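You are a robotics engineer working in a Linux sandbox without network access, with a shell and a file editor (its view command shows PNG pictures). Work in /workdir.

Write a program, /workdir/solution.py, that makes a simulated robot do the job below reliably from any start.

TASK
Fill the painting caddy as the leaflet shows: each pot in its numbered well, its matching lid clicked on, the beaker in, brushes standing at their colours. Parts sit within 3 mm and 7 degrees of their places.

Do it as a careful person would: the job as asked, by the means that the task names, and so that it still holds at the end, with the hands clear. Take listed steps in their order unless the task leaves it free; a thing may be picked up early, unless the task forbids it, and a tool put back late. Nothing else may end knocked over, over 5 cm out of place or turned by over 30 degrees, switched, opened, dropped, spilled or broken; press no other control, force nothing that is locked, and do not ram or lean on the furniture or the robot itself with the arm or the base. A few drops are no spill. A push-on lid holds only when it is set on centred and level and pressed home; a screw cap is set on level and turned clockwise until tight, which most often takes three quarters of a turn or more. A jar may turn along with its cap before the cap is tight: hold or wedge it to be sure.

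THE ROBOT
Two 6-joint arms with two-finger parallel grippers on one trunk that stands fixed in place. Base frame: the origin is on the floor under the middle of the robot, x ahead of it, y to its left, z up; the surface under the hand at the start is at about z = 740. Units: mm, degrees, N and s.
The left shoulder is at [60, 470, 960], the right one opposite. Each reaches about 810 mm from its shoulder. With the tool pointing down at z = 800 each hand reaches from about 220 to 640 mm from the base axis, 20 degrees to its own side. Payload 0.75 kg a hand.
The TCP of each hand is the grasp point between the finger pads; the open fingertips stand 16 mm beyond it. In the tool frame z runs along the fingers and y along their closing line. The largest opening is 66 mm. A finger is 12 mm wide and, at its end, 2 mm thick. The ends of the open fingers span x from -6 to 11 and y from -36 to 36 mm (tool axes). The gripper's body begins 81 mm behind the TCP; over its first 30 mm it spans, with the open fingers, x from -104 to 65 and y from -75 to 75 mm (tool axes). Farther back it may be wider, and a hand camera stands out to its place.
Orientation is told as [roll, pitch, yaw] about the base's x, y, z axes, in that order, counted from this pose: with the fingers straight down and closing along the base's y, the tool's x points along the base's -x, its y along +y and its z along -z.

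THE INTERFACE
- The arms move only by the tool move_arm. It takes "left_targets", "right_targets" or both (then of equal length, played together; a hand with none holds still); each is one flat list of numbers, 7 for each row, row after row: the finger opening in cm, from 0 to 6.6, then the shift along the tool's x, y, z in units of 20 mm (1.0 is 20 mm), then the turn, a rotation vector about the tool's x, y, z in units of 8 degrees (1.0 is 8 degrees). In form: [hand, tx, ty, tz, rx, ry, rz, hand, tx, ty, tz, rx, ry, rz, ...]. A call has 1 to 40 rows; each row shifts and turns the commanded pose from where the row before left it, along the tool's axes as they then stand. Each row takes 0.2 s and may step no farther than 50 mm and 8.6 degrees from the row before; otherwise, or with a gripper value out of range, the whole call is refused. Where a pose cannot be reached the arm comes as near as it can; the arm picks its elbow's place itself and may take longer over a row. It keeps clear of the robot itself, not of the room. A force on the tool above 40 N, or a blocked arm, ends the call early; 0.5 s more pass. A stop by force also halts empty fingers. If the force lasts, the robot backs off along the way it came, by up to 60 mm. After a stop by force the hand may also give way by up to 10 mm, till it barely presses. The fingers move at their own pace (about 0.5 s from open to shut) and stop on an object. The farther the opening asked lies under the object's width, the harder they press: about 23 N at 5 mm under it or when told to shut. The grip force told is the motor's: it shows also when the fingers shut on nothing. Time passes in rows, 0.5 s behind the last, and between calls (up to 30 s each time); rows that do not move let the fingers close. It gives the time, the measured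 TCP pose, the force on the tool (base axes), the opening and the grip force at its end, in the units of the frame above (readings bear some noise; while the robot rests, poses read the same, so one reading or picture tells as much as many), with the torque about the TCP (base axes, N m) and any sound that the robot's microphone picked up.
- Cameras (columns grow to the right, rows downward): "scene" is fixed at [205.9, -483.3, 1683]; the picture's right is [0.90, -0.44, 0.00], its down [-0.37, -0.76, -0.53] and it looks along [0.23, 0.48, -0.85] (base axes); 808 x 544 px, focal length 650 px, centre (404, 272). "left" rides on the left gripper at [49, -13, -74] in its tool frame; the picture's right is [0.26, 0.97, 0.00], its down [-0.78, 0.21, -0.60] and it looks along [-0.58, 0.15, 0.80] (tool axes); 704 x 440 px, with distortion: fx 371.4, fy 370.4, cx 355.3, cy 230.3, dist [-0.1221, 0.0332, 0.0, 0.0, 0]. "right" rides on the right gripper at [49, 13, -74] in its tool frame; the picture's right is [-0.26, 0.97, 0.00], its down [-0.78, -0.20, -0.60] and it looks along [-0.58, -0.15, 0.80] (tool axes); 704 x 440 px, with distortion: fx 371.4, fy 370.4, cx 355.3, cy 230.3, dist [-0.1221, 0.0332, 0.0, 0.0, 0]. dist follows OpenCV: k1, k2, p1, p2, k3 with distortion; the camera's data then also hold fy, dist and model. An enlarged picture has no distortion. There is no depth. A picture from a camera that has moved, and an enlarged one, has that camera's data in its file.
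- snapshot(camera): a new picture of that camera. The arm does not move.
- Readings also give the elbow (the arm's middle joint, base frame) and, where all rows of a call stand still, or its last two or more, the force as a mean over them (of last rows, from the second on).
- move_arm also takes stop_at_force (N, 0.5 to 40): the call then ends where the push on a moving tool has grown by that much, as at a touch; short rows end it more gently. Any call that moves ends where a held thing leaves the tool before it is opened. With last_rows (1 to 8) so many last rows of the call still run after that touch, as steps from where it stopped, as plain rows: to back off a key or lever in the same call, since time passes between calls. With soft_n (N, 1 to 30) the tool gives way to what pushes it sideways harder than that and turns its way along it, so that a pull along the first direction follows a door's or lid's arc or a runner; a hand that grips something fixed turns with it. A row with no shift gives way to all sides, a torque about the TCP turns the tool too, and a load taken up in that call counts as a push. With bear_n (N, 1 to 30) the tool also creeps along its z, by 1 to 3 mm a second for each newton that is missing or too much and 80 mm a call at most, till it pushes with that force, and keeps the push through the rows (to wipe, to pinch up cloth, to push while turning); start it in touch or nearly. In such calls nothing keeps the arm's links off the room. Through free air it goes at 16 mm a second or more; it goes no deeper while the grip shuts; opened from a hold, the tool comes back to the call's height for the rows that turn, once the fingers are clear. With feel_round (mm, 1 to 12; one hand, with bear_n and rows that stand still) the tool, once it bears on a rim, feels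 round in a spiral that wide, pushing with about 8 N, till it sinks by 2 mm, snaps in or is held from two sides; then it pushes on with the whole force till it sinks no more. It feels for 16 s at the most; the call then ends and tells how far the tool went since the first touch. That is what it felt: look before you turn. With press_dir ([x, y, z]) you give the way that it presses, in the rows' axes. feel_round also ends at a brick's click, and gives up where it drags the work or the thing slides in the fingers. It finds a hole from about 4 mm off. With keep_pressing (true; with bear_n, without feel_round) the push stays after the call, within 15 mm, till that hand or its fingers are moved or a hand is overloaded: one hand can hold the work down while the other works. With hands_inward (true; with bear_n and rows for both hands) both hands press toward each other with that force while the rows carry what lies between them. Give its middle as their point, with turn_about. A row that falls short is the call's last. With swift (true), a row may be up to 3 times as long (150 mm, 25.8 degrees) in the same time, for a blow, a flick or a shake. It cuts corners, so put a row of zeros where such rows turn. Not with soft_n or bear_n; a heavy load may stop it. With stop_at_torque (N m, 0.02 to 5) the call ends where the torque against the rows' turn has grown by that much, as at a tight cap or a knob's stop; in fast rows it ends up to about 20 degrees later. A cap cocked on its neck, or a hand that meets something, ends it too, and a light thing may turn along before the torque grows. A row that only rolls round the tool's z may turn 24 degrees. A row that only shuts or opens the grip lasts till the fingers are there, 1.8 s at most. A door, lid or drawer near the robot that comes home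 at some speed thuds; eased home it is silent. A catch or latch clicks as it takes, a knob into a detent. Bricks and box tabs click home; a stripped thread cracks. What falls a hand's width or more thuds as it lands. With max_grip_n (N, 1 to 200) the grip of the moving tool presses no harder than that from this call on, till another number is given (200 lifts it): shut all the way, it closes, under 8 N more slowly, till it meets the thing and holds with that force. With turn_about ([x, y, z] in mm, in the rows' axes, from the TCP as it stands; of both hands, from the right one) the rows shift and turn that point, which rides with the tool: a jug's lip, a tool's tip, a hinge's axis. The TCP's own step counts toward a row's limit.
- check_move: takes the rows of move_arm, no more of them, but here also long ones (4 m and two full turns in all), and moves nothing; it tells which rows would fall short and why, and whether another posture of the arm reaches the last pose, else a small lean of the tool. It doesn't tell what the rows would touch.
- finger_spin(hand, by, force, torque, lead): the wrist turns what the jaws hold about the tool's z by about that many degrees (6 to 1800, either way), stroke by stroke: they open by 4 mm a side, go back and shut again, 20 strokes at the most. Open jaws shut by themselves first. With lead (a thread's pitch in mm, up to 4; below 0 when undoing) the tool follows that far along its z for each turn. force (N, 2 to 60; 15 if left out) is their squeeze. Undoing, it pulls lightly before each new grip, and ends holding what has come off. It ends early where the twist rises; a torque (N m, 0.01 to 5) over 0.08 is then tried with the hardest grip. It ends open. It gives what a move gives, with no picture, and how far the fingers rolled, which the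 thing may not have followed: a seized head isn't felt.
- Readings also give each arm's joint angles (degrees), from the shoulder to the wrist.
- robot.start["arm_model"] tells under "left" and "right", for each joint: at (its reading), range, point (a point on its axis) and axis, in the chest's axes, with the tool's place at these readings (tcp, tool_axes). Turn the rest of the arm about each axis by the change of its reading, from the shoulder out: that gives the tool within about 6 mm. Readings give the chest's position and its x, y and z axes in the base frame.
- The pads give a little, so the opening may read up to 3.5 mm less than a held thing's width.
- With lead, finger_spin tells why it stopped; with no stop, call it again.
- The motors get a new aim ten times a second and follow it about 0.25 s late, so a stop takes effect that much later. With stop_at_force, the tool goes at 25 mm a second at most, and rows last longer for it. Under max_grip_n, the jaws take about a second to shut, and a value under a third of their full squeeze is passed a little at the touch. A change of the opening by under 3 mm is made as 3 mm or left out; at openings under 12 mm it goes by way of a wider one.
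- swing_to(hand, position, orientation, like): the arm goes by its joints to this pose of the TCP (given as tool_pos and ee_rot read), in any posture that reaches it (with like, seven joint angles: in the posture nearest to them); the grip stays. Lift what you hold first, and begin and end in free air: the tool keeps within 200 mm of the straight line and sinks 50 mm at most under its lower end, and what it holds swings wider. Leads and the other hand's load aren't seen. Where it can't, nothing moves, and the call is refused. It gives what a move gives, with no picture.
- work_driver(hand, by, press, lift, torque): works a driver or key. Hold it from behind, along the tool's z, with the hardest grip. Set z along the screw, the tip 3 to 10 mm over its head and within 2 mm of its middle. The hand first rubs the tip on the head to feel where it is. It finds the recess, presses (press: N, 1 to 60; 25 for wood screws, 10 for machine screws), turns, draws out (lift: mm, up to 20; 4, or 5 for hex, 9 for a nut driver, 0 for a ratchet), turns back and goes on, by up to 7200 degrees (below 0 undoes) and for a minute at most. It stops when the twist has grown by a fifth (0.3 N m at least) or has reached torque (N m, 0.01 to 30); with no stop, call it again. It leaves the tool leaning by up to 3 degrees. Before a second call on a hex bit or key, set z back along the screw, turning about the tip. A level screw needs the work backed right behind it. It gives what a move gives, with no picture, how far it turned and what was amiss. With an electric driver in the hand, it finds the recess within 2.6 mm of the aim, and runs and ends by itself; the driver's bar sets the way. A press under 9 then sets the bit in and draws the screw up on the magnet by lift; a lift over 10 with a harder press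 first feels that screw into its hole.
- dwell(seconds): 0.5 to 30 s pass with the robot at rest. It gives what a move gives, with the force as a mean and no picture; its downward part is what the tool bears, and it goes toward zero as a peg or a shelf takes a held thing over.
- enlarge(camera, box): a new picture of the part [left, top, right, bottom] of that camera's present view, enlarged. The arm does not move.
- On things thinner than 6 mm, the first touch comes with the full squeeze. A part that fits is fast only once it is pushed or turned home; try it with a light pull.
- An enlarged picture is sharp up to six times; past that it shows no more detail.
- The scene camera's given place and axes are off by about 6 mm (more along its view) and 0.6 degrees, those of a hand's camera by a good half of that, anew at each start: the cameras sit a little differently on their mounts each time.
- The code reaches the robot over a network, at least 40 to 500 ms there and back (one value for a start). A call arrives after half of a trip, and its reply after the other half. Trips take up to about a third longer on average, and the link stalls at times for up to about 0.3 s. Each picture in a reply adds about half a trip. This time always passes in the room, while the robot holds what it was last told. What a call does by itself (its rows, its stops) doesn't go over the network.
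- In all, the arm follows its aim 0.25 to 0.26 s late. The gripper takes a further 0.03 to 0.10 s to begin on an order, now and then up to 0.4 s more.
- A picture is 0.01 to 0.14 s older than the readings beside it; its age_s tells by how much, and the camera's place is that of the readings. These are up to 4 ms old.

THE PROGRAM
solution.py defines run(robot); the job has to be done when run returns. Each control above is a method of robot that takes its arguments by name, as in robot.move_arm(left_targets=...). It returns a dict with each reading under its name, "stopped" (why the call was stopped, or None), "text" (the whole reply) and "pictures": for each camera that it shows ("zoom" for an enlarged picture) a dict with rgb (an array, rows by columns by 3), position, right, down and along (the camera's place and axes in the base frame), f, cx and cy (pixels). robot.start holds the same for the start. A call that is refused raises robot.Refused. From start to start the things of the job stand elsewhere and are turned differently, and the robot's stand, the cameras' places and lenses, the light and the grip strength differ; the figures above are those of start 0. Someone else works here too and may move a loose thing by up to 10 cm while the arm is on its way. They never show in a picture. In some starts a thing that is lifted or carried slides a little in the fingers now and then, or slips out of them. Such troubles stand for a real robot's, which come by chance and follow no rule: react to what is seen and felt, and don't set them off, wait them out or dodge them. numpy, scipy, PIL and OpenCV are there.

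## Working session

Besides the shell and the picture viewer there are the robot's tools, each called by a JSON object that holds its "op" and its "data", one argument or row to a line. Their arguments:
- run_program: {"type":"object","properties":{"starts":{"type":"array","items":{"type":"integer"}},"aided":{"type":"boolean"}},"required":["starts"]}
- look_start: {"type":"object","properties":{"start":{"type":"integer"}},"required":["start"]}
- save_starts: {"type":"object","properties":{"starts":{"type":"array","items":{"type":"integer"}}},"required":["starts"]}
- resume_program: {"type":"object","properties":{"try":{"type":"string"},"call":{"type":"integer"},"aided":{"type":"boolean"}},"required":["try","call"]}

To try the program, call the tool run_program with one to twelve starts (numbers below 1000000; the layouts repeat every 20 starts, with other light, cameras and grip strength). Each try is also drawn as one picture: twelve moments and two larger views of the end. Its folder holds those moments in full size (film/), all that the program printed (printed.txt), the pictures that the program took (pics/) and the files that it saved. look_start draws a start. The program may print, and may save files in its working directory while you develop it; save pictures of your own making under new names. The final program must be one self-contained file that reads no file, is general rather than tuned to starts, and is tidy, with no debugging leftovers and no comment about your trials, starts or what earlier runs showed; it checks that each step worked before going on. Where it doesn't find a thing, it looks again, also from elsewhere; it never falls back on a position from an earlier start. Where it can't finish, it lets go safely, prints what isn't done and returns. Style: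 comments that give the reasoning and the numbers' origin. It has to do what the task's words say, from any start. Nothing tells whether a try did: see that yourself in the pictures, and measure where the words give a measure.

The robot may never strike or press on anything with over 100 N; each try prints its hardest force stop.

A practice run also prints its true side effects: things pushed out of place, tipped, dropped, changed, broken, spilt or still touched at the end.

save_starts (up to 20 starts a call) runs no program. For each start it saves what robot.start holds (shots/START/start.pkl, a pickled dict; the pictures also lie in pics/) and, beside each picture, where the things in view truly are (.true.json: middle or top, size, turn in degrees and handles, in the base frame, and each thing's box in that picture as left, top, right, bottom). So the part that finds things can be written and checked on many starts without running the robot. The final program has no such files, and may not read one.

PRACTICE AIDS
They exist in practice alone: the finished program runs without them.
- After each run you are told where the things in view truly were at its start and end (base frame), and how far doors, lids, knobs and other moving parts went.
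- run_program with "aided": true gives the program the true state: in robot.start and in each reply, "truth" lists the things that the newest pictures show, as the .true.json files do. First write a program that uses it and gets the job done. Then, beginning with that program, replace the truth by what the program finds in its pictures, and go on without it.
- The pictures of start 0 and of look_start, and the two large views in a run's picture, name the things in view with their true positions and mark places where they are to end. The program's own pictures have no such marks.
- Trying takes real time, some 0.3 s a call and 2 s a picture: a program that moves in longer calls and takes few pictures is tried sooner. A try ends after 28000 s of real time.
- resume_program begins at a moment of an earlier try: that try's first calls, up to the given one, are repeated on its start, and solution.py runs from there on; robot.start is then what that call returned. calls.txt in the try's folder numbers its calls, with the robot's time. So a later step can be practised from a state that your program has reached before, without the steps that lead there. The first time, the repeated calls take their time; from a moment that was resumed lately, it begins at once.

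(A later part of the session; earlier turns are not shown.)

{"op": "run_program", "data": {
  "starts": [4012,4013,4014,4015,4016,4017,4018,4019,4029,4030,4031,4023]
}}

```text
start 4012: the program ran to its end; ended at 960 s after 680 calls; force stops 0; side effects: none; picture: runs/041_start4012/film.png
truly, at the start (base frame, mm): painting caddy middle [559.0, 91.0, 764.0], turned -98.0 degrees; yellow paint pot middle [539.0, 377.0, 758.0], turned -45.0 degrees; orange paint pot middle [390.0, 341.0, 758.0], turned -97.0 degrees; red paint pot middle [626.0, 422.0, 758.0], turned -19.0 degrees; pink paint pot middle [380.0, 251.0, 758.0], turned -158.0 degrees; purple paint pot middle [512.0, 558.0, 758.0], turned -125.0 degrees; blue paint pot middle [499.0, 443.0, 758.0], turned -94.0 degrees; green paint pot middle [427.0, 415.0, 758.0], turned -94.0 degrees; black paint pot middle [481.0, 354.0, 758.0], turned -88.0 degrees; rinse beaker middle [709.0, 383.0, 775.0], turned -117.0 degrees; teal class brush middle [465.0, -315.0, 756.0], turned -76.0 degrees; white class brush middle [476.0, -357.0, 756.0], turned -76.0 degrees; orange class brush middle [454.0, -271.0, 756.0], turned -76.0 degrees; yellow pot lid middle [540.0, -176.0, 745.0], turned -85.0 degrees; orange pot lid middle [664.0, -115.0, 745.0], turned -90.0 degrees; red pot lid middle [334.0, -50.0, 745.0], turned -80.0 degrees
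truly, at the end (base frame, mm): painting caddy middle [559.0, 91.0, 764.0], turned -98.0 degrees; yellow paint pot middle [618.0, 213.0, 774.0], turned -60.0 degrees; orange paint pot middle [610.0, 158.0, 774.0], turned -120.0 degrees; red paint pot middle [603.0, 102.0, 774.0], turned -64.0 degrees; pink paint pot middle [595.0, 46.0, 774.0], turned -176.0 degrees; purple paint pot middle [550.0, 221.0, 774.0], turned -164.0 degrees; blue paint pot middle [542.0, 166.0, 774.0], turned -138.0 degrees; green paint pot middle [535.0, 111.0, 774.0], turned -128.0 degrees; black paint pot middle [527.0, 55.0, 774.0], turned -129.0 degrees; rinse beaker middle [514.0, -20.0, 791.0], turned -156.0 degrees; teal class brush middle [600.0, -1.0, 836.0], turned -36.0 degrees; white class brush middle [595.0, -30.0, 836.0], turned -68.0 degrees; orange class brush middle [591.0, -60.0, 836.0], turned -40.0 degrees; yellow pot lid middle [618.0, 213.0, 790.0], turned -32.0 degrees; orange pot lid middle [610.0, 158.0, 790.0], turned -54.0 degrees; red pot lid middle [603.0, 102.0, 790.0], turned -66.0 degrees
A step has not worked: the green pot is no longer before the fingers.
The caddy is filled.

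start 4013: the program ran to its end; ended at 1244 s after 798 calls; force stops 0; side effects: none; picture: runs/041_start4013/film.png
truly, at the start (base frame, mm): painting caddy middle [527.0, -16.0, 764.0], turned -90.0 degrees; yellow paint pot middle [568.0, 278.0, 758.0], turned -79.0 degrees; orange paint pot middle [368.0, 327.0, 758.0], turned -98.0 degrees; red paint pot middle [651.0, 404.0, 758.0], turned -85.0 degrees; pink paint pot middle [444.0, 190.0, 758.0], turned -108.0 degrees; purple paint pot middle [381.0, 441.0, 758.0], turned -67.0 degrees; blue paint pot middle [595.0, 401.0, 758.0], turned -68.0 degrees; green paint pot middle [464.0, 305.0, 758.0], turned -103.0 degrees; black paint pot middle [585.0, 190.0, 758.0], turned -104.0 degrees; rinse beaker middle [659.0, 148.0, 775.0], turned -54.0 degrees; teal class brush middle [572.0, -418.0, 756.0], turned -106.0 degrees; white class brush middle [561.0, -460.0, 756.0], turned -106.0 degrees; orange class brush middle [584.0, -375.0, 756.0], turned -106.0 degrees; yellow pot lid middle [520.0, -304.0, 745.0], turned -88.0 degrees; orange pot lid middle [648.0, -116.0, 745.0], turned -101.0 degrees; red pot lid middle [352.0, -100.0, 745.0], turned -59.0 degrees
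truly, at the end (base frame, mm): painting caddy middle [513.0, 1.0, 764.0], turned -99.0 degrees; yellow paint pot middle [575.0, 121.0, 774.0], turned -92.0 degrees; orange paint pot middle [566.0, 66.0, 774.0], turned -127.0 degrees; red paint pot middle [556.0, 11.0, 774.0], turned -137.0 degrees; pink paint pot middle [548.0, -45.0, 774.0], turned -119.0 degrees; purple paint pot middle [507.0, 132.0, 774.0], turned -100.0 degrees; blue paint pot middle [499.0, 76.0, 774.0], turned -104.0 degrees; green paint pot middle [490.0, 21.0, 774.0], turned -126.0 degrees; black paint pot middle [480.0, -34.0, 774.0], turned -141.0 degrees; rinse beaker middle [465.0, -108.0, 791.0], turned -81.0 degrees; teal class brush middle [550.0, -91.0, 836.0], turned -26.0 degrees; white class brush middle [545.0, -121.0, 836.0], turned -66.0 degrees; orange class brush middle [541.0, -151.0, 836.0], turned -72.0 degrees; yellow pot lid middle [575.0, 121.0, 790.0], turned -100.0 degrees; orange pot lid middle [566.0, 66.0, 790.0], turned -63.0 degrees; red pot lid middle [556.0, 11.0, 790.0], turned -55.0 degrees
The caddy is filled.

start 4014: the program ran to its end; ended at 1028 s after 737 calls; force stops 0; side effects: none; picture: runs/041_start4014/film.png
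truly, at the start (base frame, mm): painting caddy middle [598.0, 105.0, 764.0], turned -100.0 degrees; yellow paint pot middle [644.0, 426.0, 758.0], turned -58.0 degrees; orange paint pot middle [373.0, 335.0, 758.0], turned -138.0 degrees; red paint pot middle [524.0, 512.0, 758.0], turned -20.0 degrees; pink paint pot middle [402.0, 206.0, 758.0], turned -116.0 degrees; purple paint pot middle [416.0, 471.0, 758.0], turned -127.0 degrees; blue paint pot middle [584.0, 474.0, 758.0], turned -62.0 degrees; green paint pot middle [521.0, 441.0, 758.0], turned -90.0 degrees; black paint pot middle [475.0, 328.0, 758.0], turned -109.0 degrees; rinse beaker middle [600.0, 332.0, 775.0], turned -101.0 degrees; teal class brush middle [538.0, -349.0, 756.0], turned -90.0 degrees; white class brush middle [538.0, -393.0, 756.0], turned -90.0 degrees; orange class brush middle [538.0, -304.0, 756.0], turned -90.0 degrees; yellow pot lid middle [518.0, -184.0, 745.0], turned -92.0 degrees; orange pot lid middle [691.0, -120.0, 745.0], turned -93.0 degrees; red pot lid middle [362.0, -39.0, 745.0], turned -64.0 degrees
truly, at the end (base frame, mm): painting caddy middle [597.0, 105.0, 764.0], turned -100.0 degrees; yellow paint pot middle [660.0, 224.0, 774.0], turned -60.0 degrees; orange paint pot middle [651.0, 169.0, 774.0], turned -126.0 degrees; red paint pot middle [642.0, 114.0, 774.0], turned -42.0 degrees; pink paint pot middle [632.0, 58.0, 774.0], turned -100.0 degrees; purple paint pot middle [593.0, 235.0, 774.0], turned -151.0 degrees; blue paint pot middle [584.0, 180.0, 774.0], turned -76.0 degrees; green paint pot middle [575.0, 125.0, 774.0], turned -136.0 degrees; black paint pot middle [565.0, 70.0, 774.0], turned -144.0 degrees; rinse beaker middle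 [549.0, -4.0, 791.0], turned -130.0 degrees; teal class brush middle [634.0, 12.0, 836.0], turned -20.0 degrees; white class brush middle [629.0, -18.0, 836.0], turned -67.0 degrees; orange class brush middle [624.0, -47.0, 836.0], turned -39.0 degrees; yellow pot lid middle [660.0, 224.0, 790.0], turned -38.0 degrees; orange pot lid middle [651.0, 169.0, 790.0], turned -72.0 degrees; red pot lid middle [642.0, 114.0, 790.0], turned -53.0 degrees
The caddy is filled.

start 4015: the program ran to its end; ended at 1017 s after 669 calls; force stops 0; side effects: none; picture: runs/041_start4015/film.png
truly, at the start (base frame, mm): painting caddy middle [554.0, 104.0, 764.0], turned -83.0 degrees; yellow paint pot middle [546.0, 387.0, 758.0], turned -86.0 degrees; orange paint pot middle [407.0, 381.0, 758.0], turned -144.0 degrees; red paint pot middle [632.0, 538.0, 758.0], turned -26.0 degrees; pink paint pot middle [366.0, 263.0, 758.0], turned -124.0 degrees; purple paint pot middle [551.0, 534.0, 758.0], turned -118.0 degrees; blue paint pot middle [479.0, 466.0, 758.0], turned -48.0 degrees; green paint pot middle [440.0, 307.0, 758.0], turned -99.0 degrees; black paint pot middle [500.0, 319.0, 758.0], turned -99.0 degrees; rinse beaker middle [631.0, 369.0, 775.0], turned -55.0 degrees; teal class brush middle [588.0, -309.0, 756.0], turned -103.0 degrees; white class brush middle [579.0, -352.0, 756.0], turned -103.0 degrees; orange class brush middle [598.0, -265.0, 756.0], turned -103.0 degrees; yellow pot lid middle [418.0, -49.0, 745.0], turned -101.0 degrees; orange pot lid middle [666.0, -116.0, 745.0], turned -92.0 degrees; red pot lid middle [344.0, -50.0, 745.0], turned -65.0 degrees
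truly, at the end (base frame, mm): painting caddy middle [553.0, 104.0, 764.0], turned -83.0 degrees; yellow paint pot middle [579.0, 236.0, 774.0], turned -101.0 degrees; orange paint pot middle [587.0, 180.0, 774.0], turned -159.0 degrees; red paint pot middle [593.0, 125.0, 774.0], turned -68.0 degrees; pink paint pot middle [600.0, 69.0, 774.0], turned -125.0 degrees; purple paint pot middle [513.0, 228.0, 774.0], turned -138.0 degrees; blue paint pot middle [519.0, 172.0, 774.0], turned -81.0 degrees; green paint pot middle [526.0, 116.0, 774.0], turned -112.0 degrees; black paint pot middle [532.0, 62.0, 774.0], turned -122.0 degrees; rinse beaker middle [538.0, -15.0, 791.0], turned -91.0 degrees; teal class brush middle [615.0, 25.0, 836.0], turned -37.0 degrees; white class brush middle [619.0, -5.0, 836.0], turned -49.0 degrees; orange class brush middle [623.0, -34.0, 836.0], turned -38.0 degrees; yellow pot lid middle [579.0, 236.0, 790.0], turned -69.0 degrees; orange pot lid middle [587.0, 180.0, 790.0], turned -43.0 degrees; red pot lid middle [593.0, 125.0, 790.0], turned -36.0 degrees
The caddy is filled.

start 4016: the program ran to its end; ended at 1182 s after 749 calls; force stops 0; side effects: none; picture: runs/041_start4016/film.png
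truly, at the start (base frame, mm): painting caddy middle [569.0, 96.0, 764.0], turned -103.0 degrees; yellow paint pot middle [619.0, 431.0, 758.0], turned -43.0 degrees; orange paint pot middle [401.0, 364.0, 758.0], turned -104.0 degrees; red paint pot middle [584.0, 524.0, 758.0], turned -35.0 degrees; pink paint pot middle [392.0, 267.0, 758.0], turned -121.0 degrees; purple paint pot middle [359.0, 519.0, 758.0], turned -95.0 degrees; blue paint pot middle [459.0, 449.0, 758.0], turned -59.0 degrees; green paint pot middle [456.0, 373.0, 758.0], turned -90.0 degrees; black paint pot middle [530.0, 348.0, 758.0], turned -99.0 degrees; rinse beaker middle [767.0, 347.0, 775.0], turned -68.0 degrees; teal class brush middle [590.0, -326.0, 756.0], turned -93.0 degrees; white class brush middle [588.0, -370.0, 756.0], turned -93.0 degrees; orange class brush middle [592.0, -281.0, 756.0], turned -93.0 degrees; yellow pot lid middle [536.0, -215.0, 745.0], turned -70.0 degrees; orange pot lid middle [668.0, -128.0, 745.0], turned -97.0 degrees; red pot lid middle [376.0, -63.0, 745.0], turned -94.0 degrees
truly, at the end (base frame, mm): painting caddy middle [569.0, 96.0, 764.0], turned -103.0 degrees; yellow paint pot middle [640.0, 210.0, 774.0], turned -63.0 degrees; orange paint pot middle [627.0, 156.0, 774.0], turned -101.0 degrees; red paint pot middle [614.0, 102.0, 774.0], turned -58.0 degrees; pink paint pot middle [601.0, 47.0, 774.0], turned -154.0 degrees; purple paint pot middle [573.0, 227.0, 774.0], turned -132.0 degrees; blue paint pot middle [560.0, 172.0, 774.0], turned -57.0 degrees; green paint pot middle [548.0, 117.0, 774.0], turned -127.0 degrees; black paint pot middle [535.0, 63.0, 774.0], turned -139.0 degrees; rinse beaker middle [514.0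, -10.0, 791.0], turned -104.0 degrees; teal class brush middle [600.0, 1.0, 836.0], turned -34.0 degrees; white class brush middle [594.0, -29.0, 836.0], turned -66.0 degrees; orange class brush middle [587.0, -58.0, 836.0], turned -64.0 degrees; yellow pot lid middle [640.0, 210.0, 790.0], turned -43.0 degrees; orange pot lid middle [627.0, 156.0, 790.0], turned -62.0 degrees; red pot lid middle [614.0, 102.0, 790.0], turned -98.0 degrees
The caddy is filled.

start 4017: the program ran to its end; ended at 1200 s after 728 calls; force stops 0; side effects: none; picture: runs/041_start4017/film.png
truly, at the start (base frame, mm): painting caddy middle [577.0, 86.0, 764.0], turned -87.0 degrees; yellow paint pot middle [557.0, 388.0, 758.0], turned -51.0 degrees; orange paint pot middle [432.0, 444.0, 758.0], turned -76.0 degrees; red paint pot middle [595.0, 538.0, 758.0], turned -18.0 degrees; pink paint pot middle [389.0, 277.0, 758.0], turned -138.0 degrees; purple paint pot middle [466.0, 508.0, 758.0], turned -79.0 degrees; blue paint pot middle [534.0, 462.0, 758.0], turned -72.0 degrees; green paint pot middle [455.0, 349.0, 758.0], turned -114.0 degrees; black paint pot middle [452.0, 236.0, 758.0], turned -108.0 degrees; rinse beaker middle [761.0, 356.0, 775.0], turned -63.0 degrees; teal class brush middle [558.0, -319.0, 756.0], turned -90.0 degrees; white class brush middle [557.0, -363.0, 756.0], turned -90.0 degrees; orange class brush middle [558.0, -274.0, 756.0], turned -90.0 degrees; yellow pot lid middle [514.0, -210.0, 745.0], turned -96.0 degrees; orange pot lid middle [674.0, -130.0, 745.0], turned -86.0 degrees; red pot lid middle [401.0, -128.0, 745.0], turned -106.0 degrees
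truly, at the end (base frame, mm): painting caddy middle [577.0, 86.0, 764.0], turned -87.0 degrees; yellow paint pot middle [612.0, 216.0, 774.0], turned -95.0 degrees; orange paint pot middle [615.0, 161.0, 774.0], turned -116.0 degrees; red paint pot middle [619.0, 104.0, 774.0], turned -74.0 degrees; pink paint pot middle [622.0, 48.0, 774.0], turned -159.0 degrees; purple paint pot middle [544.0, 212.0, 774.0], turned -112.0 degrees; blue paint pot middle [547.0, 156.0, 774.0], turned -102.0 degrees; green paint pot middle [551.0, 100.0, 774.0], turned -135.0 degrees; black paint pot middle [553.0, 45.0, 774.0], turned -120.0 degrees; rinse beaker middle [555.0, -32.0, 791.0], turned -100.0 degrees; teal class brush middle [635.0, 4.0, 836.0], turned -65.0 degrees; white class brush middle [637.0, -26.0, 836.0], turned -53.0 degrees; orange class brush middle [638.0, -56.0, 836.0], turned -40.0 degrees; yellow pot lid middle [612.0, 216.0, 790.0], turned -83.0 degrees; orange pot lid middle [615.0, 161.0, 790.0], turned -36.0 degrees; red pot lid middle [619.0, 104.0, 790.0], turned -94.0 degrees
A step has not worked: the yellow pot is no longer before the fingers.
The caddy is filled.

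start 4018: the program ran to its end; ended at 1111 s after 715 calls; force stops 0; side effects: none; picture: runs/041_start4018/film.png
truly, at the start (base frame, mm): painting caddy middle [556.0, 84.0, 764.0], turned -86.0 degrees; yellow paint pot middle [595.0, 429.0, 758.0], turned -90.0 degrees; orange paint pot middle [381.0, 420.0, 758.0], turned -91.0 degrees; red paint pot middle [613.0, 486.0, 758.0], turned -43.0 degrees; pink paint pot middle [332.0, 228.0, 758.0], turned -111.0 degrees; purple paint pot middle [513.0, 554.0, 758.0], turned -67.0 degrees; blue paint pot middle [495.0, 480.0, 758.0], turned -30.0 degrees; green paint pot middle [423.0, 347.0, 758.0], turned -132.0 degrees; black paint pot middle [501.0, 291.0, 758.0], turned -105.0 degrees; rinse beaker middle [653.0, 305.0, 775.0], turned -113.0 degrees; teal class brush middle [543.0, -341.0, 756.0], turned -72.0 degrees; white class brush middle [557.0, -383.0, 756.0], turned -72.0 degrees; orange class brush middle [530.0, -298.0, 756.0], turned -72.0 degrees; yellow pot lid middle [526.0, -179.0, 745.0], turned -93.0 degrees; orange pot lid middle [685.0, -116.0, 745.0], turned -93.0 degrees; red pot lid middle [371.0, -2.0, 745.0], turned -107.0 degrees
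truly, at the end (base frame, mm): painting caddy middle [556.0, 84.0, 764.0], turned -86.0 degrees; yellow paint pot middle [589.0, 214.0, 774.0], turned -109.0 degrees; orange paint pot middle [593.0, 158.0, 774.0], turned -112.0 degrees; red paint pot middle [597.0, 102.0, 774.0], turned -78.0 degrees; pink paint pot middle [601.0, 46.0, 774.0], turned -125.0 degrees; purple paint pot middle [522.0, 210.0, 774.0], turned -106.0 degrees; blue paint pot middle [526.0, 154.0, 774.0], turned -80.0 degrees; green paint pot middle [529.0, 98.0, 774.0], turned -152.0 degrees; black paint pot middle [533.0, 43.0, 774.0], turned -126.0 degrees; rinse beaker middle [533.0, -34.0, 791.0], turned -144.0 degrees; teal class brush middle [614.0, 2.0, 836.0], turned -8.0 degrees; white class brush middle [615.0, -28.0, 836.0], turned -54.0 degrees; orange class brush middle [617.0, -58.0, 836.0], turned -39.0 degrees; yellow pot lid middle [589.0, 214.0, 790.0], turned -47.0 degrees; orange pot lid middle [593.0, 158.0, 790.0], turned -64.0 degrees; red pot lid middle [597.0, 102.0, 790.0], turned -101.0 degrees
The caddy is filled.

start 4019: the program ran to its end; ended at 1257 s after 763 calls; force stops 0; side effects: none; picture: runs/041_start4019/film.png
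truly, at the start (base frame, mm): painting caddy middle [626.0, 100.0, 764.0], turned -80.0 degrees; yellow paint pot middle [572.0, 387.0, 758.0], turned -80.0 degrees; orange paint pot middle [370.0, 465.0, 758.0], turned -74.0 degrees; red paint pot middle [575.0, 559.0, 758.0], turned -83.0 degrees; pink paint pot middle [392.0, 250.0, 758.0], turned -94.0 degrees; purple paint pot middle [388.0, 408.0, 758.0], turned -110.0 degrees; blue paint pot middle [547.0, 462.0, 758.0], turned -75.0 degrees; green paint pot middle [502.0, 380.0, 758.0], turned -95.0 degrees; black paint pot middle [448.0, 251.0, 758.0], turned -87.0 degrees; rinse beaker middle [664.0, 332.0, 775.0], turned -87.0 degrees; teal class brush middle [471.0, -338.0, 756.0], turned -88.0 degrees; white class brush middle [473.0, -382.0, 756.0], turned -88.0 degrees; orange class brush middle [470.0, -293.0, 756.0], turned -88.0 degrees; yellow pot lid middle [522.0, -186.0, 745.0], turned -106.0 degrees; orange pot lid middle [651.0, -131.0, 745.0], turned -90.0 degrees; red pot lid middle [397.0, -88.0, 745.0], turned -74.0 degrees
truly, at the end (base frame, mm): painting caddy middle [591.0, 96.0, 764.0], turned -98.0 degrees; yellow paint pot middle [650.0, 217.0, 774.0], turned -94.0 degrees; orange paint pot middle [642.0, 162.0, 774.0], turned -87.0 degrees; red paint pot middle [635.0, 106.0, 774.0], turned -94.0 degrees; pink paint pot middle [627.0, 51.0, 774.0], turned -84.0 degrees; purple paint pot middle [583.0, 227.0, 774.0], turned -124.0 degrees; blue paint pot middle [575.0, 172.0, 774.0], turned -122.0 degrees; green paint pot middle [567.0, 116.0, 774.0], turned -133.0 degrees; black paint pot middle [560.0, 60.0, 774.0], turned -111.0 degrees; rinse beaker middle [546.0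, -15.0, 791.0], turned -118.0 degrees; teal class brush middle [630.0, 4.0, 836.0], turned -38.0 degrees; white class brush middle [627.0, -25.0, 836.0], turned -68.0 degrees; orange class brush middle [623.0, -55.0, 836.0], turned -40.0 degrees; yellow pot lid middle [650.0, 217.0, 790.0], turned -40.0 degrees; orange pot lid middle [642.0, 162.0, 790.0], turned -67.0 degrees; red pot lid middle [635.0, 106.0, 790.0], turned -46.0 degrees
The caddy is filled.

start 4029: the program ran to its end; ended at 1179 s after 743 calls; force stops 0; side effects: none; picture: runs/041_start4029/film.png
truly, at the start (base frame, mm): painting caddy middle [575.0, 106.0, 764.0], turned -114.0 degrees; yellow paint pot middle [621.0, 428.0, 758.0], turned -60.0 degrees; orange paint pot middle [410.0, 390.0, 758.0], turned -71.0 degrees; red paint pot middle [631.0, 534.0, 758.0], turned -43.0 degrees; pink paint pot middle [369.0, 211.0, 758.0], turned -153.0 degrees; purple paint pot middle [526.0, 569.0, 758.0], turned -89.0 degrees; blue paint pot middle [544.0, 457.0, 758.0], turned -59.0 degrees; green paint pot middle [426.0, 334.0, 758.0], turned -109.0 degrees; black paint pot middle [573.0, 362.0, 758.0], turned -60.0 degrees; rinse beaker middle [696.0, 393.0, 775.0], turned -99.0 degrees; teal class brush middle [483.0, -338.0, 756.0], turned -99.0 degrees; white class brush middle [477.0, -381.0, 756.0], turned -99.0 degrees; orange class brush middle [490.0, -293.0, 756.0], turned -99.0 degrees; yellow pot lid middle [532.0, -193.0, 745.0], turned -83.0 degrees; orange pot lid middle [670.0, -123.0, 745.0], turned -78.0 degrees; red pot lid middle [417.0, -119.0, 745.0], turned -121.0 degrees
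truly, at the end (base frame, mm): painting caddy middle [575.0, 106.0, 764.0], turned -114.0 degrees; yellow paint pot middle [665.0, 206.0, 774.0], turned -65.0 degrees; orange paint pot middle [642.0, 155.0, 774.0], turned -87.0 degrees; red paint pot middle [620.0, 103.0, 774.0], turned -64.0 degrees; pink paint pot middle [598.0, 52.0, 774.0], turned -152.0 degrees; purple paint pot middle [603.0, 233.0, 774.0], turned -124.0 degrees; blue paint pot middle [581.0, 182.0, 774.0], turned -87.0 degrees; green paint pot middle [558.0, 131.0, 774.0], turned -108.0 degrees; black paint pot middle [535.0, 80.0, 774.0], turned -72.0 degrees; rinse beaker middle [501.0, 12.0, 791.0], turned -138.0 degrees; teal class brush middle [588.0, 6.0, 836.0], turned -37.0 degrees; white class brush middle [576.0, -21.0, 836.0], turned -63.0 degrees; orange class brush middle [564.0, -49.0, 836.0], turned -32.0 degrees; yellow pot lid middle [665.0, 206.0, 790.0], turned -28.0 degrees; orange pot lid middle [642.0, 155.0, 790.0], turned 2.0 degrees; red pot lid middle [620.0, 103.0, 790.0], turned -103.0 degrees
The caddy is filled.

start 4030: the program ran to its end; ended at 1129 s after 944 calls; force stops 0; side effects: none; picture: runs/041_start4030/film.png
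truly, at the start (base frame, mm): painting caddy middle [628.0, 90.0, 764.0], turned -91.0 degrees; yellow paint pot middle [545.0, 383.0, 758.0], turned -77.0 degrees; orange paint pot middle [443.0, 460.0, 758.0], turned -118.0 degrees; red paint pot middle [580.0, 527.0, 758.0], turned -34.0 degrees; pink paint pot middle [449.0, 217.0, 758.0], turned -127.0 degrees; purple paint pot middle [343.0, 469.0, 758.0], turned -132.0 degrees; blue paint pot middle [618.0, 450.0, 758.0], turned -84.0 degrees; green paint pot middle [450.0, 368.0, 758.0], turned -143.0 degrees; black paint pot middle [492.0, 307.0, 758.0], turned -74.0 degrees; rinse beaker middle [766.0, 301.0, 775.0], turned -98.0 degrees; teal class brush middle [560.0, -314.0, 756.0], turned -121.0 degrees; white class brush middle [538.0, -352.0, 756.0], turned -121.0 degrees; orange class brush middle [583.0, -276.0, 756.0], turned -121.0 degrees; yellow pot lid middle [503.0, -56.0, 745.0], turned -71.0 degrees; orange pot lid middle [679.0, -111.0, 745.0], turned -83.0 degrees; red pot lid middle [328.0, -35.0, 745.0], turned -84.0 degrees
truly, at the end (base frame, mm): painting caddy middle [612.0, 181.0, 764.0], turned -89.0 degrees; yellow paint pot middle [545.0, 383.0, 758.0], turned -77.0 degrees; orange paint pot middle [443.0, 460.0, 758.0], turned -118.0 degrees; red paint pot middle [580.0, 527.0, 758.0], turned -34.0 degrees; purple paint pot middle [343.0, 469.0, 758.0], turned -132.0 degrees; blue paint pot middle [618.0, 450.0, 758.0], turned -84.0 degrees; green paint pot middle [450.0, 368.0, 758.0], turned -143.0 degrees; rinse beaker middle [766.0, 301.0, 775.0], turned -98.0 degrees; teal class brush middle [560.0, -314.0, 756.0], turned -121.0 degrees; white class brush middle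 [538.0, -352.0, 756.0], turned -121.0 degrees; orange class brush middle [583.0, -276.0, 756.0], turned -121.0 degrees; yellow pot lid middle [405.0, 19.0, 745.0], turned -60.0 degrees; orange pot lid middle [679.0, -111.0, 745.0], turned -83.0 degrees; red pot lid middle [328.0, -35.0, 745.0], turned -84.0 degrees; pink pot lid middle [554.0, -184.0, 745.0], turned -99.0 degrees; purple pot lid middle [636.0, -181.0, 745.0], turned -120.0 degrees
: the caddy is out of reach.
A step has not worked: the caddy is out of reach.
A step has not worked: the caddy is out of reach.
The hands are not yet empty and clear: the arm has stopped short.
A step has not worked: the caddy is out of reach.
A step has not worked: the caddy is out of reach.
A step has not worked: the caddy is out of reach.
A step has not worked: the caddy is out of reach.
A step has not worked: the caddy is out of reach.
A step has not worked: the caddy is out of reach.
A step has not worked: the caddy is out of reach.
A step has not worked: the caddy is out of reach.
A step has not worked: the caddy is out of reach.
The hands are not yet empty and clear: the arm has stopped short.
A step has not worked: the caddy is out of reach.
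A step has not worked: the caddy is out of reach.
A step has not worked: the caddy is out of reach.
A step has not worked: the caddy is out of reach.
A step has not worked: the caddy is out of reach.
A step has not worked: the caddy is out of reach.
A step has not worked: the caddy is out of reach.
A step has not worked: the caddy is out of reach.
A step has not worked: the caddy is out of reach.
A step has not worked: the caddy is out of reach.
The hands are not yet empty and clear: the arm has stopped short.
A step has not worked: the caddy is out of reach.
A step has not worked: the caddy is out of reach.
A step has not worked: the caddy is out of reach.
A step has not worked: the caddy is out of reach.
A step has not worked: the caddy is out of reach.
The hands are not yet empty and clear: the arm has stopped short.
A step has not worked: the caddy is out of reach.
A step has not worked: the caddy is out of reach.
A step has not worked: the caddy is out of reach.
A step has not worked: the caddy is out of reach.
A step has not worked: the caddy is out of reach.
A step has not worked: the caddy is out of reach.
A step has not worked: the caddy is out of reach.
A step has not worked: the caddy is out of reach.
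A step has not worked: the caddy is out of reach.
The hands are not yet empty and clear: the arm has stopped short.
A step has not worked: the caddy is out of reach.
A step has not worked: the caddy is out of reach.
A step has not worked: the caddy is out of reach.
Not in place: yellow pot, orange pot, red pot, pink pot, purple pot, blue pot, green pot, black pot, yellow lid, orange lid, red lid, pink lid, purple lid, blue lid, green lid, black lid, white beaker, teal brush, white brush, orange brush.

start 4031: the program ran to its end; ended at 948 s after 711 calls; force stops 0; side effects: none; picture: runs/041_start4031/film.png
truly, at the start (base frame, mm): painting caddy middle [605.0, 101.0, 764.0], turned -70.0 degrees; yellow paint pot middle [531.0, 386.0, 758.0], turned -78.0 degrees; orange paint pot middle [410.0, 423.0, 758.0], turned -78.0 degrees; red paint pot middle [600.0, 521.0, 758.0], turned -69.0 degrees; pink paint pot middle [394.0, 310.0, 758.0], turned -117.0 degrees; purple paint pot middle [350.0, 501.0, 758.0], turned -101.0 degrees; blue paint pot middle [679.0, 435.0, 758.0], turned -88.0 degrees; green paint pot middle [594.0, 433.0, 758.0], turned -152.0 degrees; black paint pot middle [551.0, 323.0, 758.0], turned -51.0 degrees; rinse beaker middle [644.0, 326.0, 775.0], turned -88.0 degrees; teal class brush middle [427.0, -314.0, 756.0], turned -123.0 degrees; white class brush middle [403.0, -351.0, 756.0], turned -123.0 degrees; orange class brush middle [452.0, -277.0, 756.0], turned -123.0 degrees; yellow pot lid middle [401.0, -55.0, 745.0], turned -98.0 degrees; orange pot lid middle [690.0, -117.0, 745.0], turned -86.0 degrees; red pot lid middle [345.0, -28.0, 745.0], turned -91.0 degrees
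truly, at the end (base frame, mm): painting caddy middle [575.0, 87.0, 764.0], turned -81.0 degrees; yellow paint pot middle [597.0, 220.0, 774.0], turned -77.0 degrees; orange paint pot middle [605.0, 165.0, 774.0], turned -102.0 degrees; red paint pot middle [614.0, 110.0, 774.0], turned -111.0 degrees; pink paint pot middle [623.0, 54.0, 774.0], turned -138.0 degrees; purple paint pot middle [529.0, 209.0, 774.0], turned -135.0 degrees; black paint pot middle [556.0, 43.0, 774.0], turned -72.0 degrees; rinse beaker middle [564.0, -33.0, 791.0], turned -119.0 degrees; teal class brush middle [641.0, 10.0, 836.0], turned -35.0 degrees; white class brush middle [645.0, -19.0, 836.0], turned -67.0 degrees; orange class brush middle [650.0, -49.0, 836.0], turned -43.0 degrees; yellow pot lid middle [597.0, 220.0, 790.0], turned -65.0 degrees; orange pot lid middle [605.0, 165.0, 790.0], turned -38.0 degrees; red pot lid middle [614.0, 110.0, 790.0], turned -82.0 degrees; pink pot lid middle [623.0, 54.0, 790.0], turned -42.0 degrees; purple pot lid middle [529.0, 209.0, 790.0], turned -21.0 degrees
The caddy is filled.

start 4023: the program ran to its end; ended at 1210 s after 694 calls; force stops 0; side effects: none; picture: runs/041_start4023/film.png
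truly, at the start (base frame, mm): painting caddy middle [615.0, 108.0, 764.0], turned -85.0 degrees; yellow paint pot middle [407.0, 297.0, 758.0], turned -109.0 degrees; orange paint pot middle [400.0, 462.0, 758.0], turned -108.0 degrees; red paint pot middle [630.0, 518.0, 758.0], turned -79.0 degrees; pink paint pot middle [340.0, 280.0, 758.0], turned -156.0 degrees; purple paint pot middle [487.0, 511.0, 758.0], turned -103.0 degrees; blue paint pot middle [570.0, 439.0, 758.0], turned -41.0 degrees; green paint pot middle [431.0, 367.0, 758.0], turned -127.0 degrees; black paint pot middle [566.0, 359.0, 758.0], turned -80.0 degrees; rinse beaker middle [649.0, 346.0, 775.0], turned -94.0 degrees; teal class brush middle [508.0, -324.0, 756.0], turned -67.0 degrees; white class brush middle [525.0, -365.0, 756.0], turned -67.0 degrees; orange class brush middle [491.0, -283.0, 756.0], turned -67.0 degrees; yellow pot lid middle [517.0, -203.0, 745.0], turned -96.0 degrees; orange pot lid middle [663.0, -106.0, 745.0], turned -98.0 degrees; red pot lid middle [420.0, -87.0, 745.0], turned -100.0 degrees
truly, at the end (base frame, mm): painting caddy middle [554.0, 140.0, 764.0], turned -93.0 degrees; yellow paint pot middle [602.0, 265.0, 774.0], turned -88.0 degrees; orange paint pot middle [599.0, 210.0, 774.0], turned -149.0 degrees; red paint pot middle [597.0, 153.0, 774.0], turned -84.0 degrees; pink paint pot middle [594.0, 97.0, 774.0], turned -171.0 degrees; purple paint pot middle [534.0, 269.0, 774.0], turned -116.0 degrees; blue paint pot middle [531.0, 213.0, 774.0], turned -81.0 degrees; green paint pot middle [528.0, 156.0, 774.0], turned -160.0 degrees; black paint pot middle [526.0, 101.0, 774.0], turned -106.0 degrees; rinse beaker middle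 [518.0, 25.0, 791.0], turned -126.0 degrees; teal class brush middle [602.0, 52.0, 836.0], turned -14.0 degrees; white class brush middle [600.0, 21.0, 836.0], turned -56.0 degrees; orange class brush middle [599.0, -8.0, 836.0], turned -38.0 degrees; yellow pot lid middle [602.0, 265.0, 790.0], turned -70.0 degrees; orange pot lid middle [599.0, 210.0, 790.0], turned -52.0 degrees; red pot lid middle [597.0, 153.0, 790.0], turned -89.0 degrees
The caddy is filled.
```

```bash
cd /workdir; ls; ls src dev | head -100; wc -l src/*.py; cat solution.py | head
```

```text
dev
pics
runs
shots
solution.py
src
start0
tmp
dev:
__pycache__
a1.py
a10.py
a11.py
a12.py
a2.py
a3.py
a4.py
a5.py
a6.py
a7.py
a8.py
a9.py
base.py
build.py
c1.py
c10.py
c11.py
c12.py
c13.py
c2.py
c3.py
c4.py
c5.py
c6.py
c7.py
c8.py
c9.py
cam.py
dbg.py
e.py
e1.py
e10.py
e11.py
e12.py
e13.py
e14.py
e15.py
e2.py
e3.py
e4.py
e5.py
e6.py
e7.py
e8.py
e9.py
ed.py
ends.py
fit0.py
kin.py
lint.py
mont.py
ov.py
p1.py
p2.py
p3.py
pl.py
pl.sh
sh2.py
show.py
sm.sh
sol.py
st1.py
st2.py
st3.py
st4.py
st5.py
t1.py
t10.py
t11.py
t12.py
t13.py
t14.py
t15.py
t16.py
t17.py
t18.py
t19.py
t2.py
t20.py
t21.py
t22.py
t23.py
t3.py
t30.py
t31.py
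t32.py
t33.py
t34.py
t35.py
t36.py
t37.py
t38.py
t4.py
t5.py
t6.py
t7.py
t8.py
t9.py
   125 src/10_geometry.py
   291 src/20_arm.py
   176 src/30_camera.py
   180 src/40_caddy.py
   294 src/50_things.py
    55 src/60_room.py
   252 src/70_cell.py
   470 src/80_job.py
   408 src/90_job.py
  2251 total
import sys; sys.path.insert(0,'/workdir/dev'); from e9 import run
```

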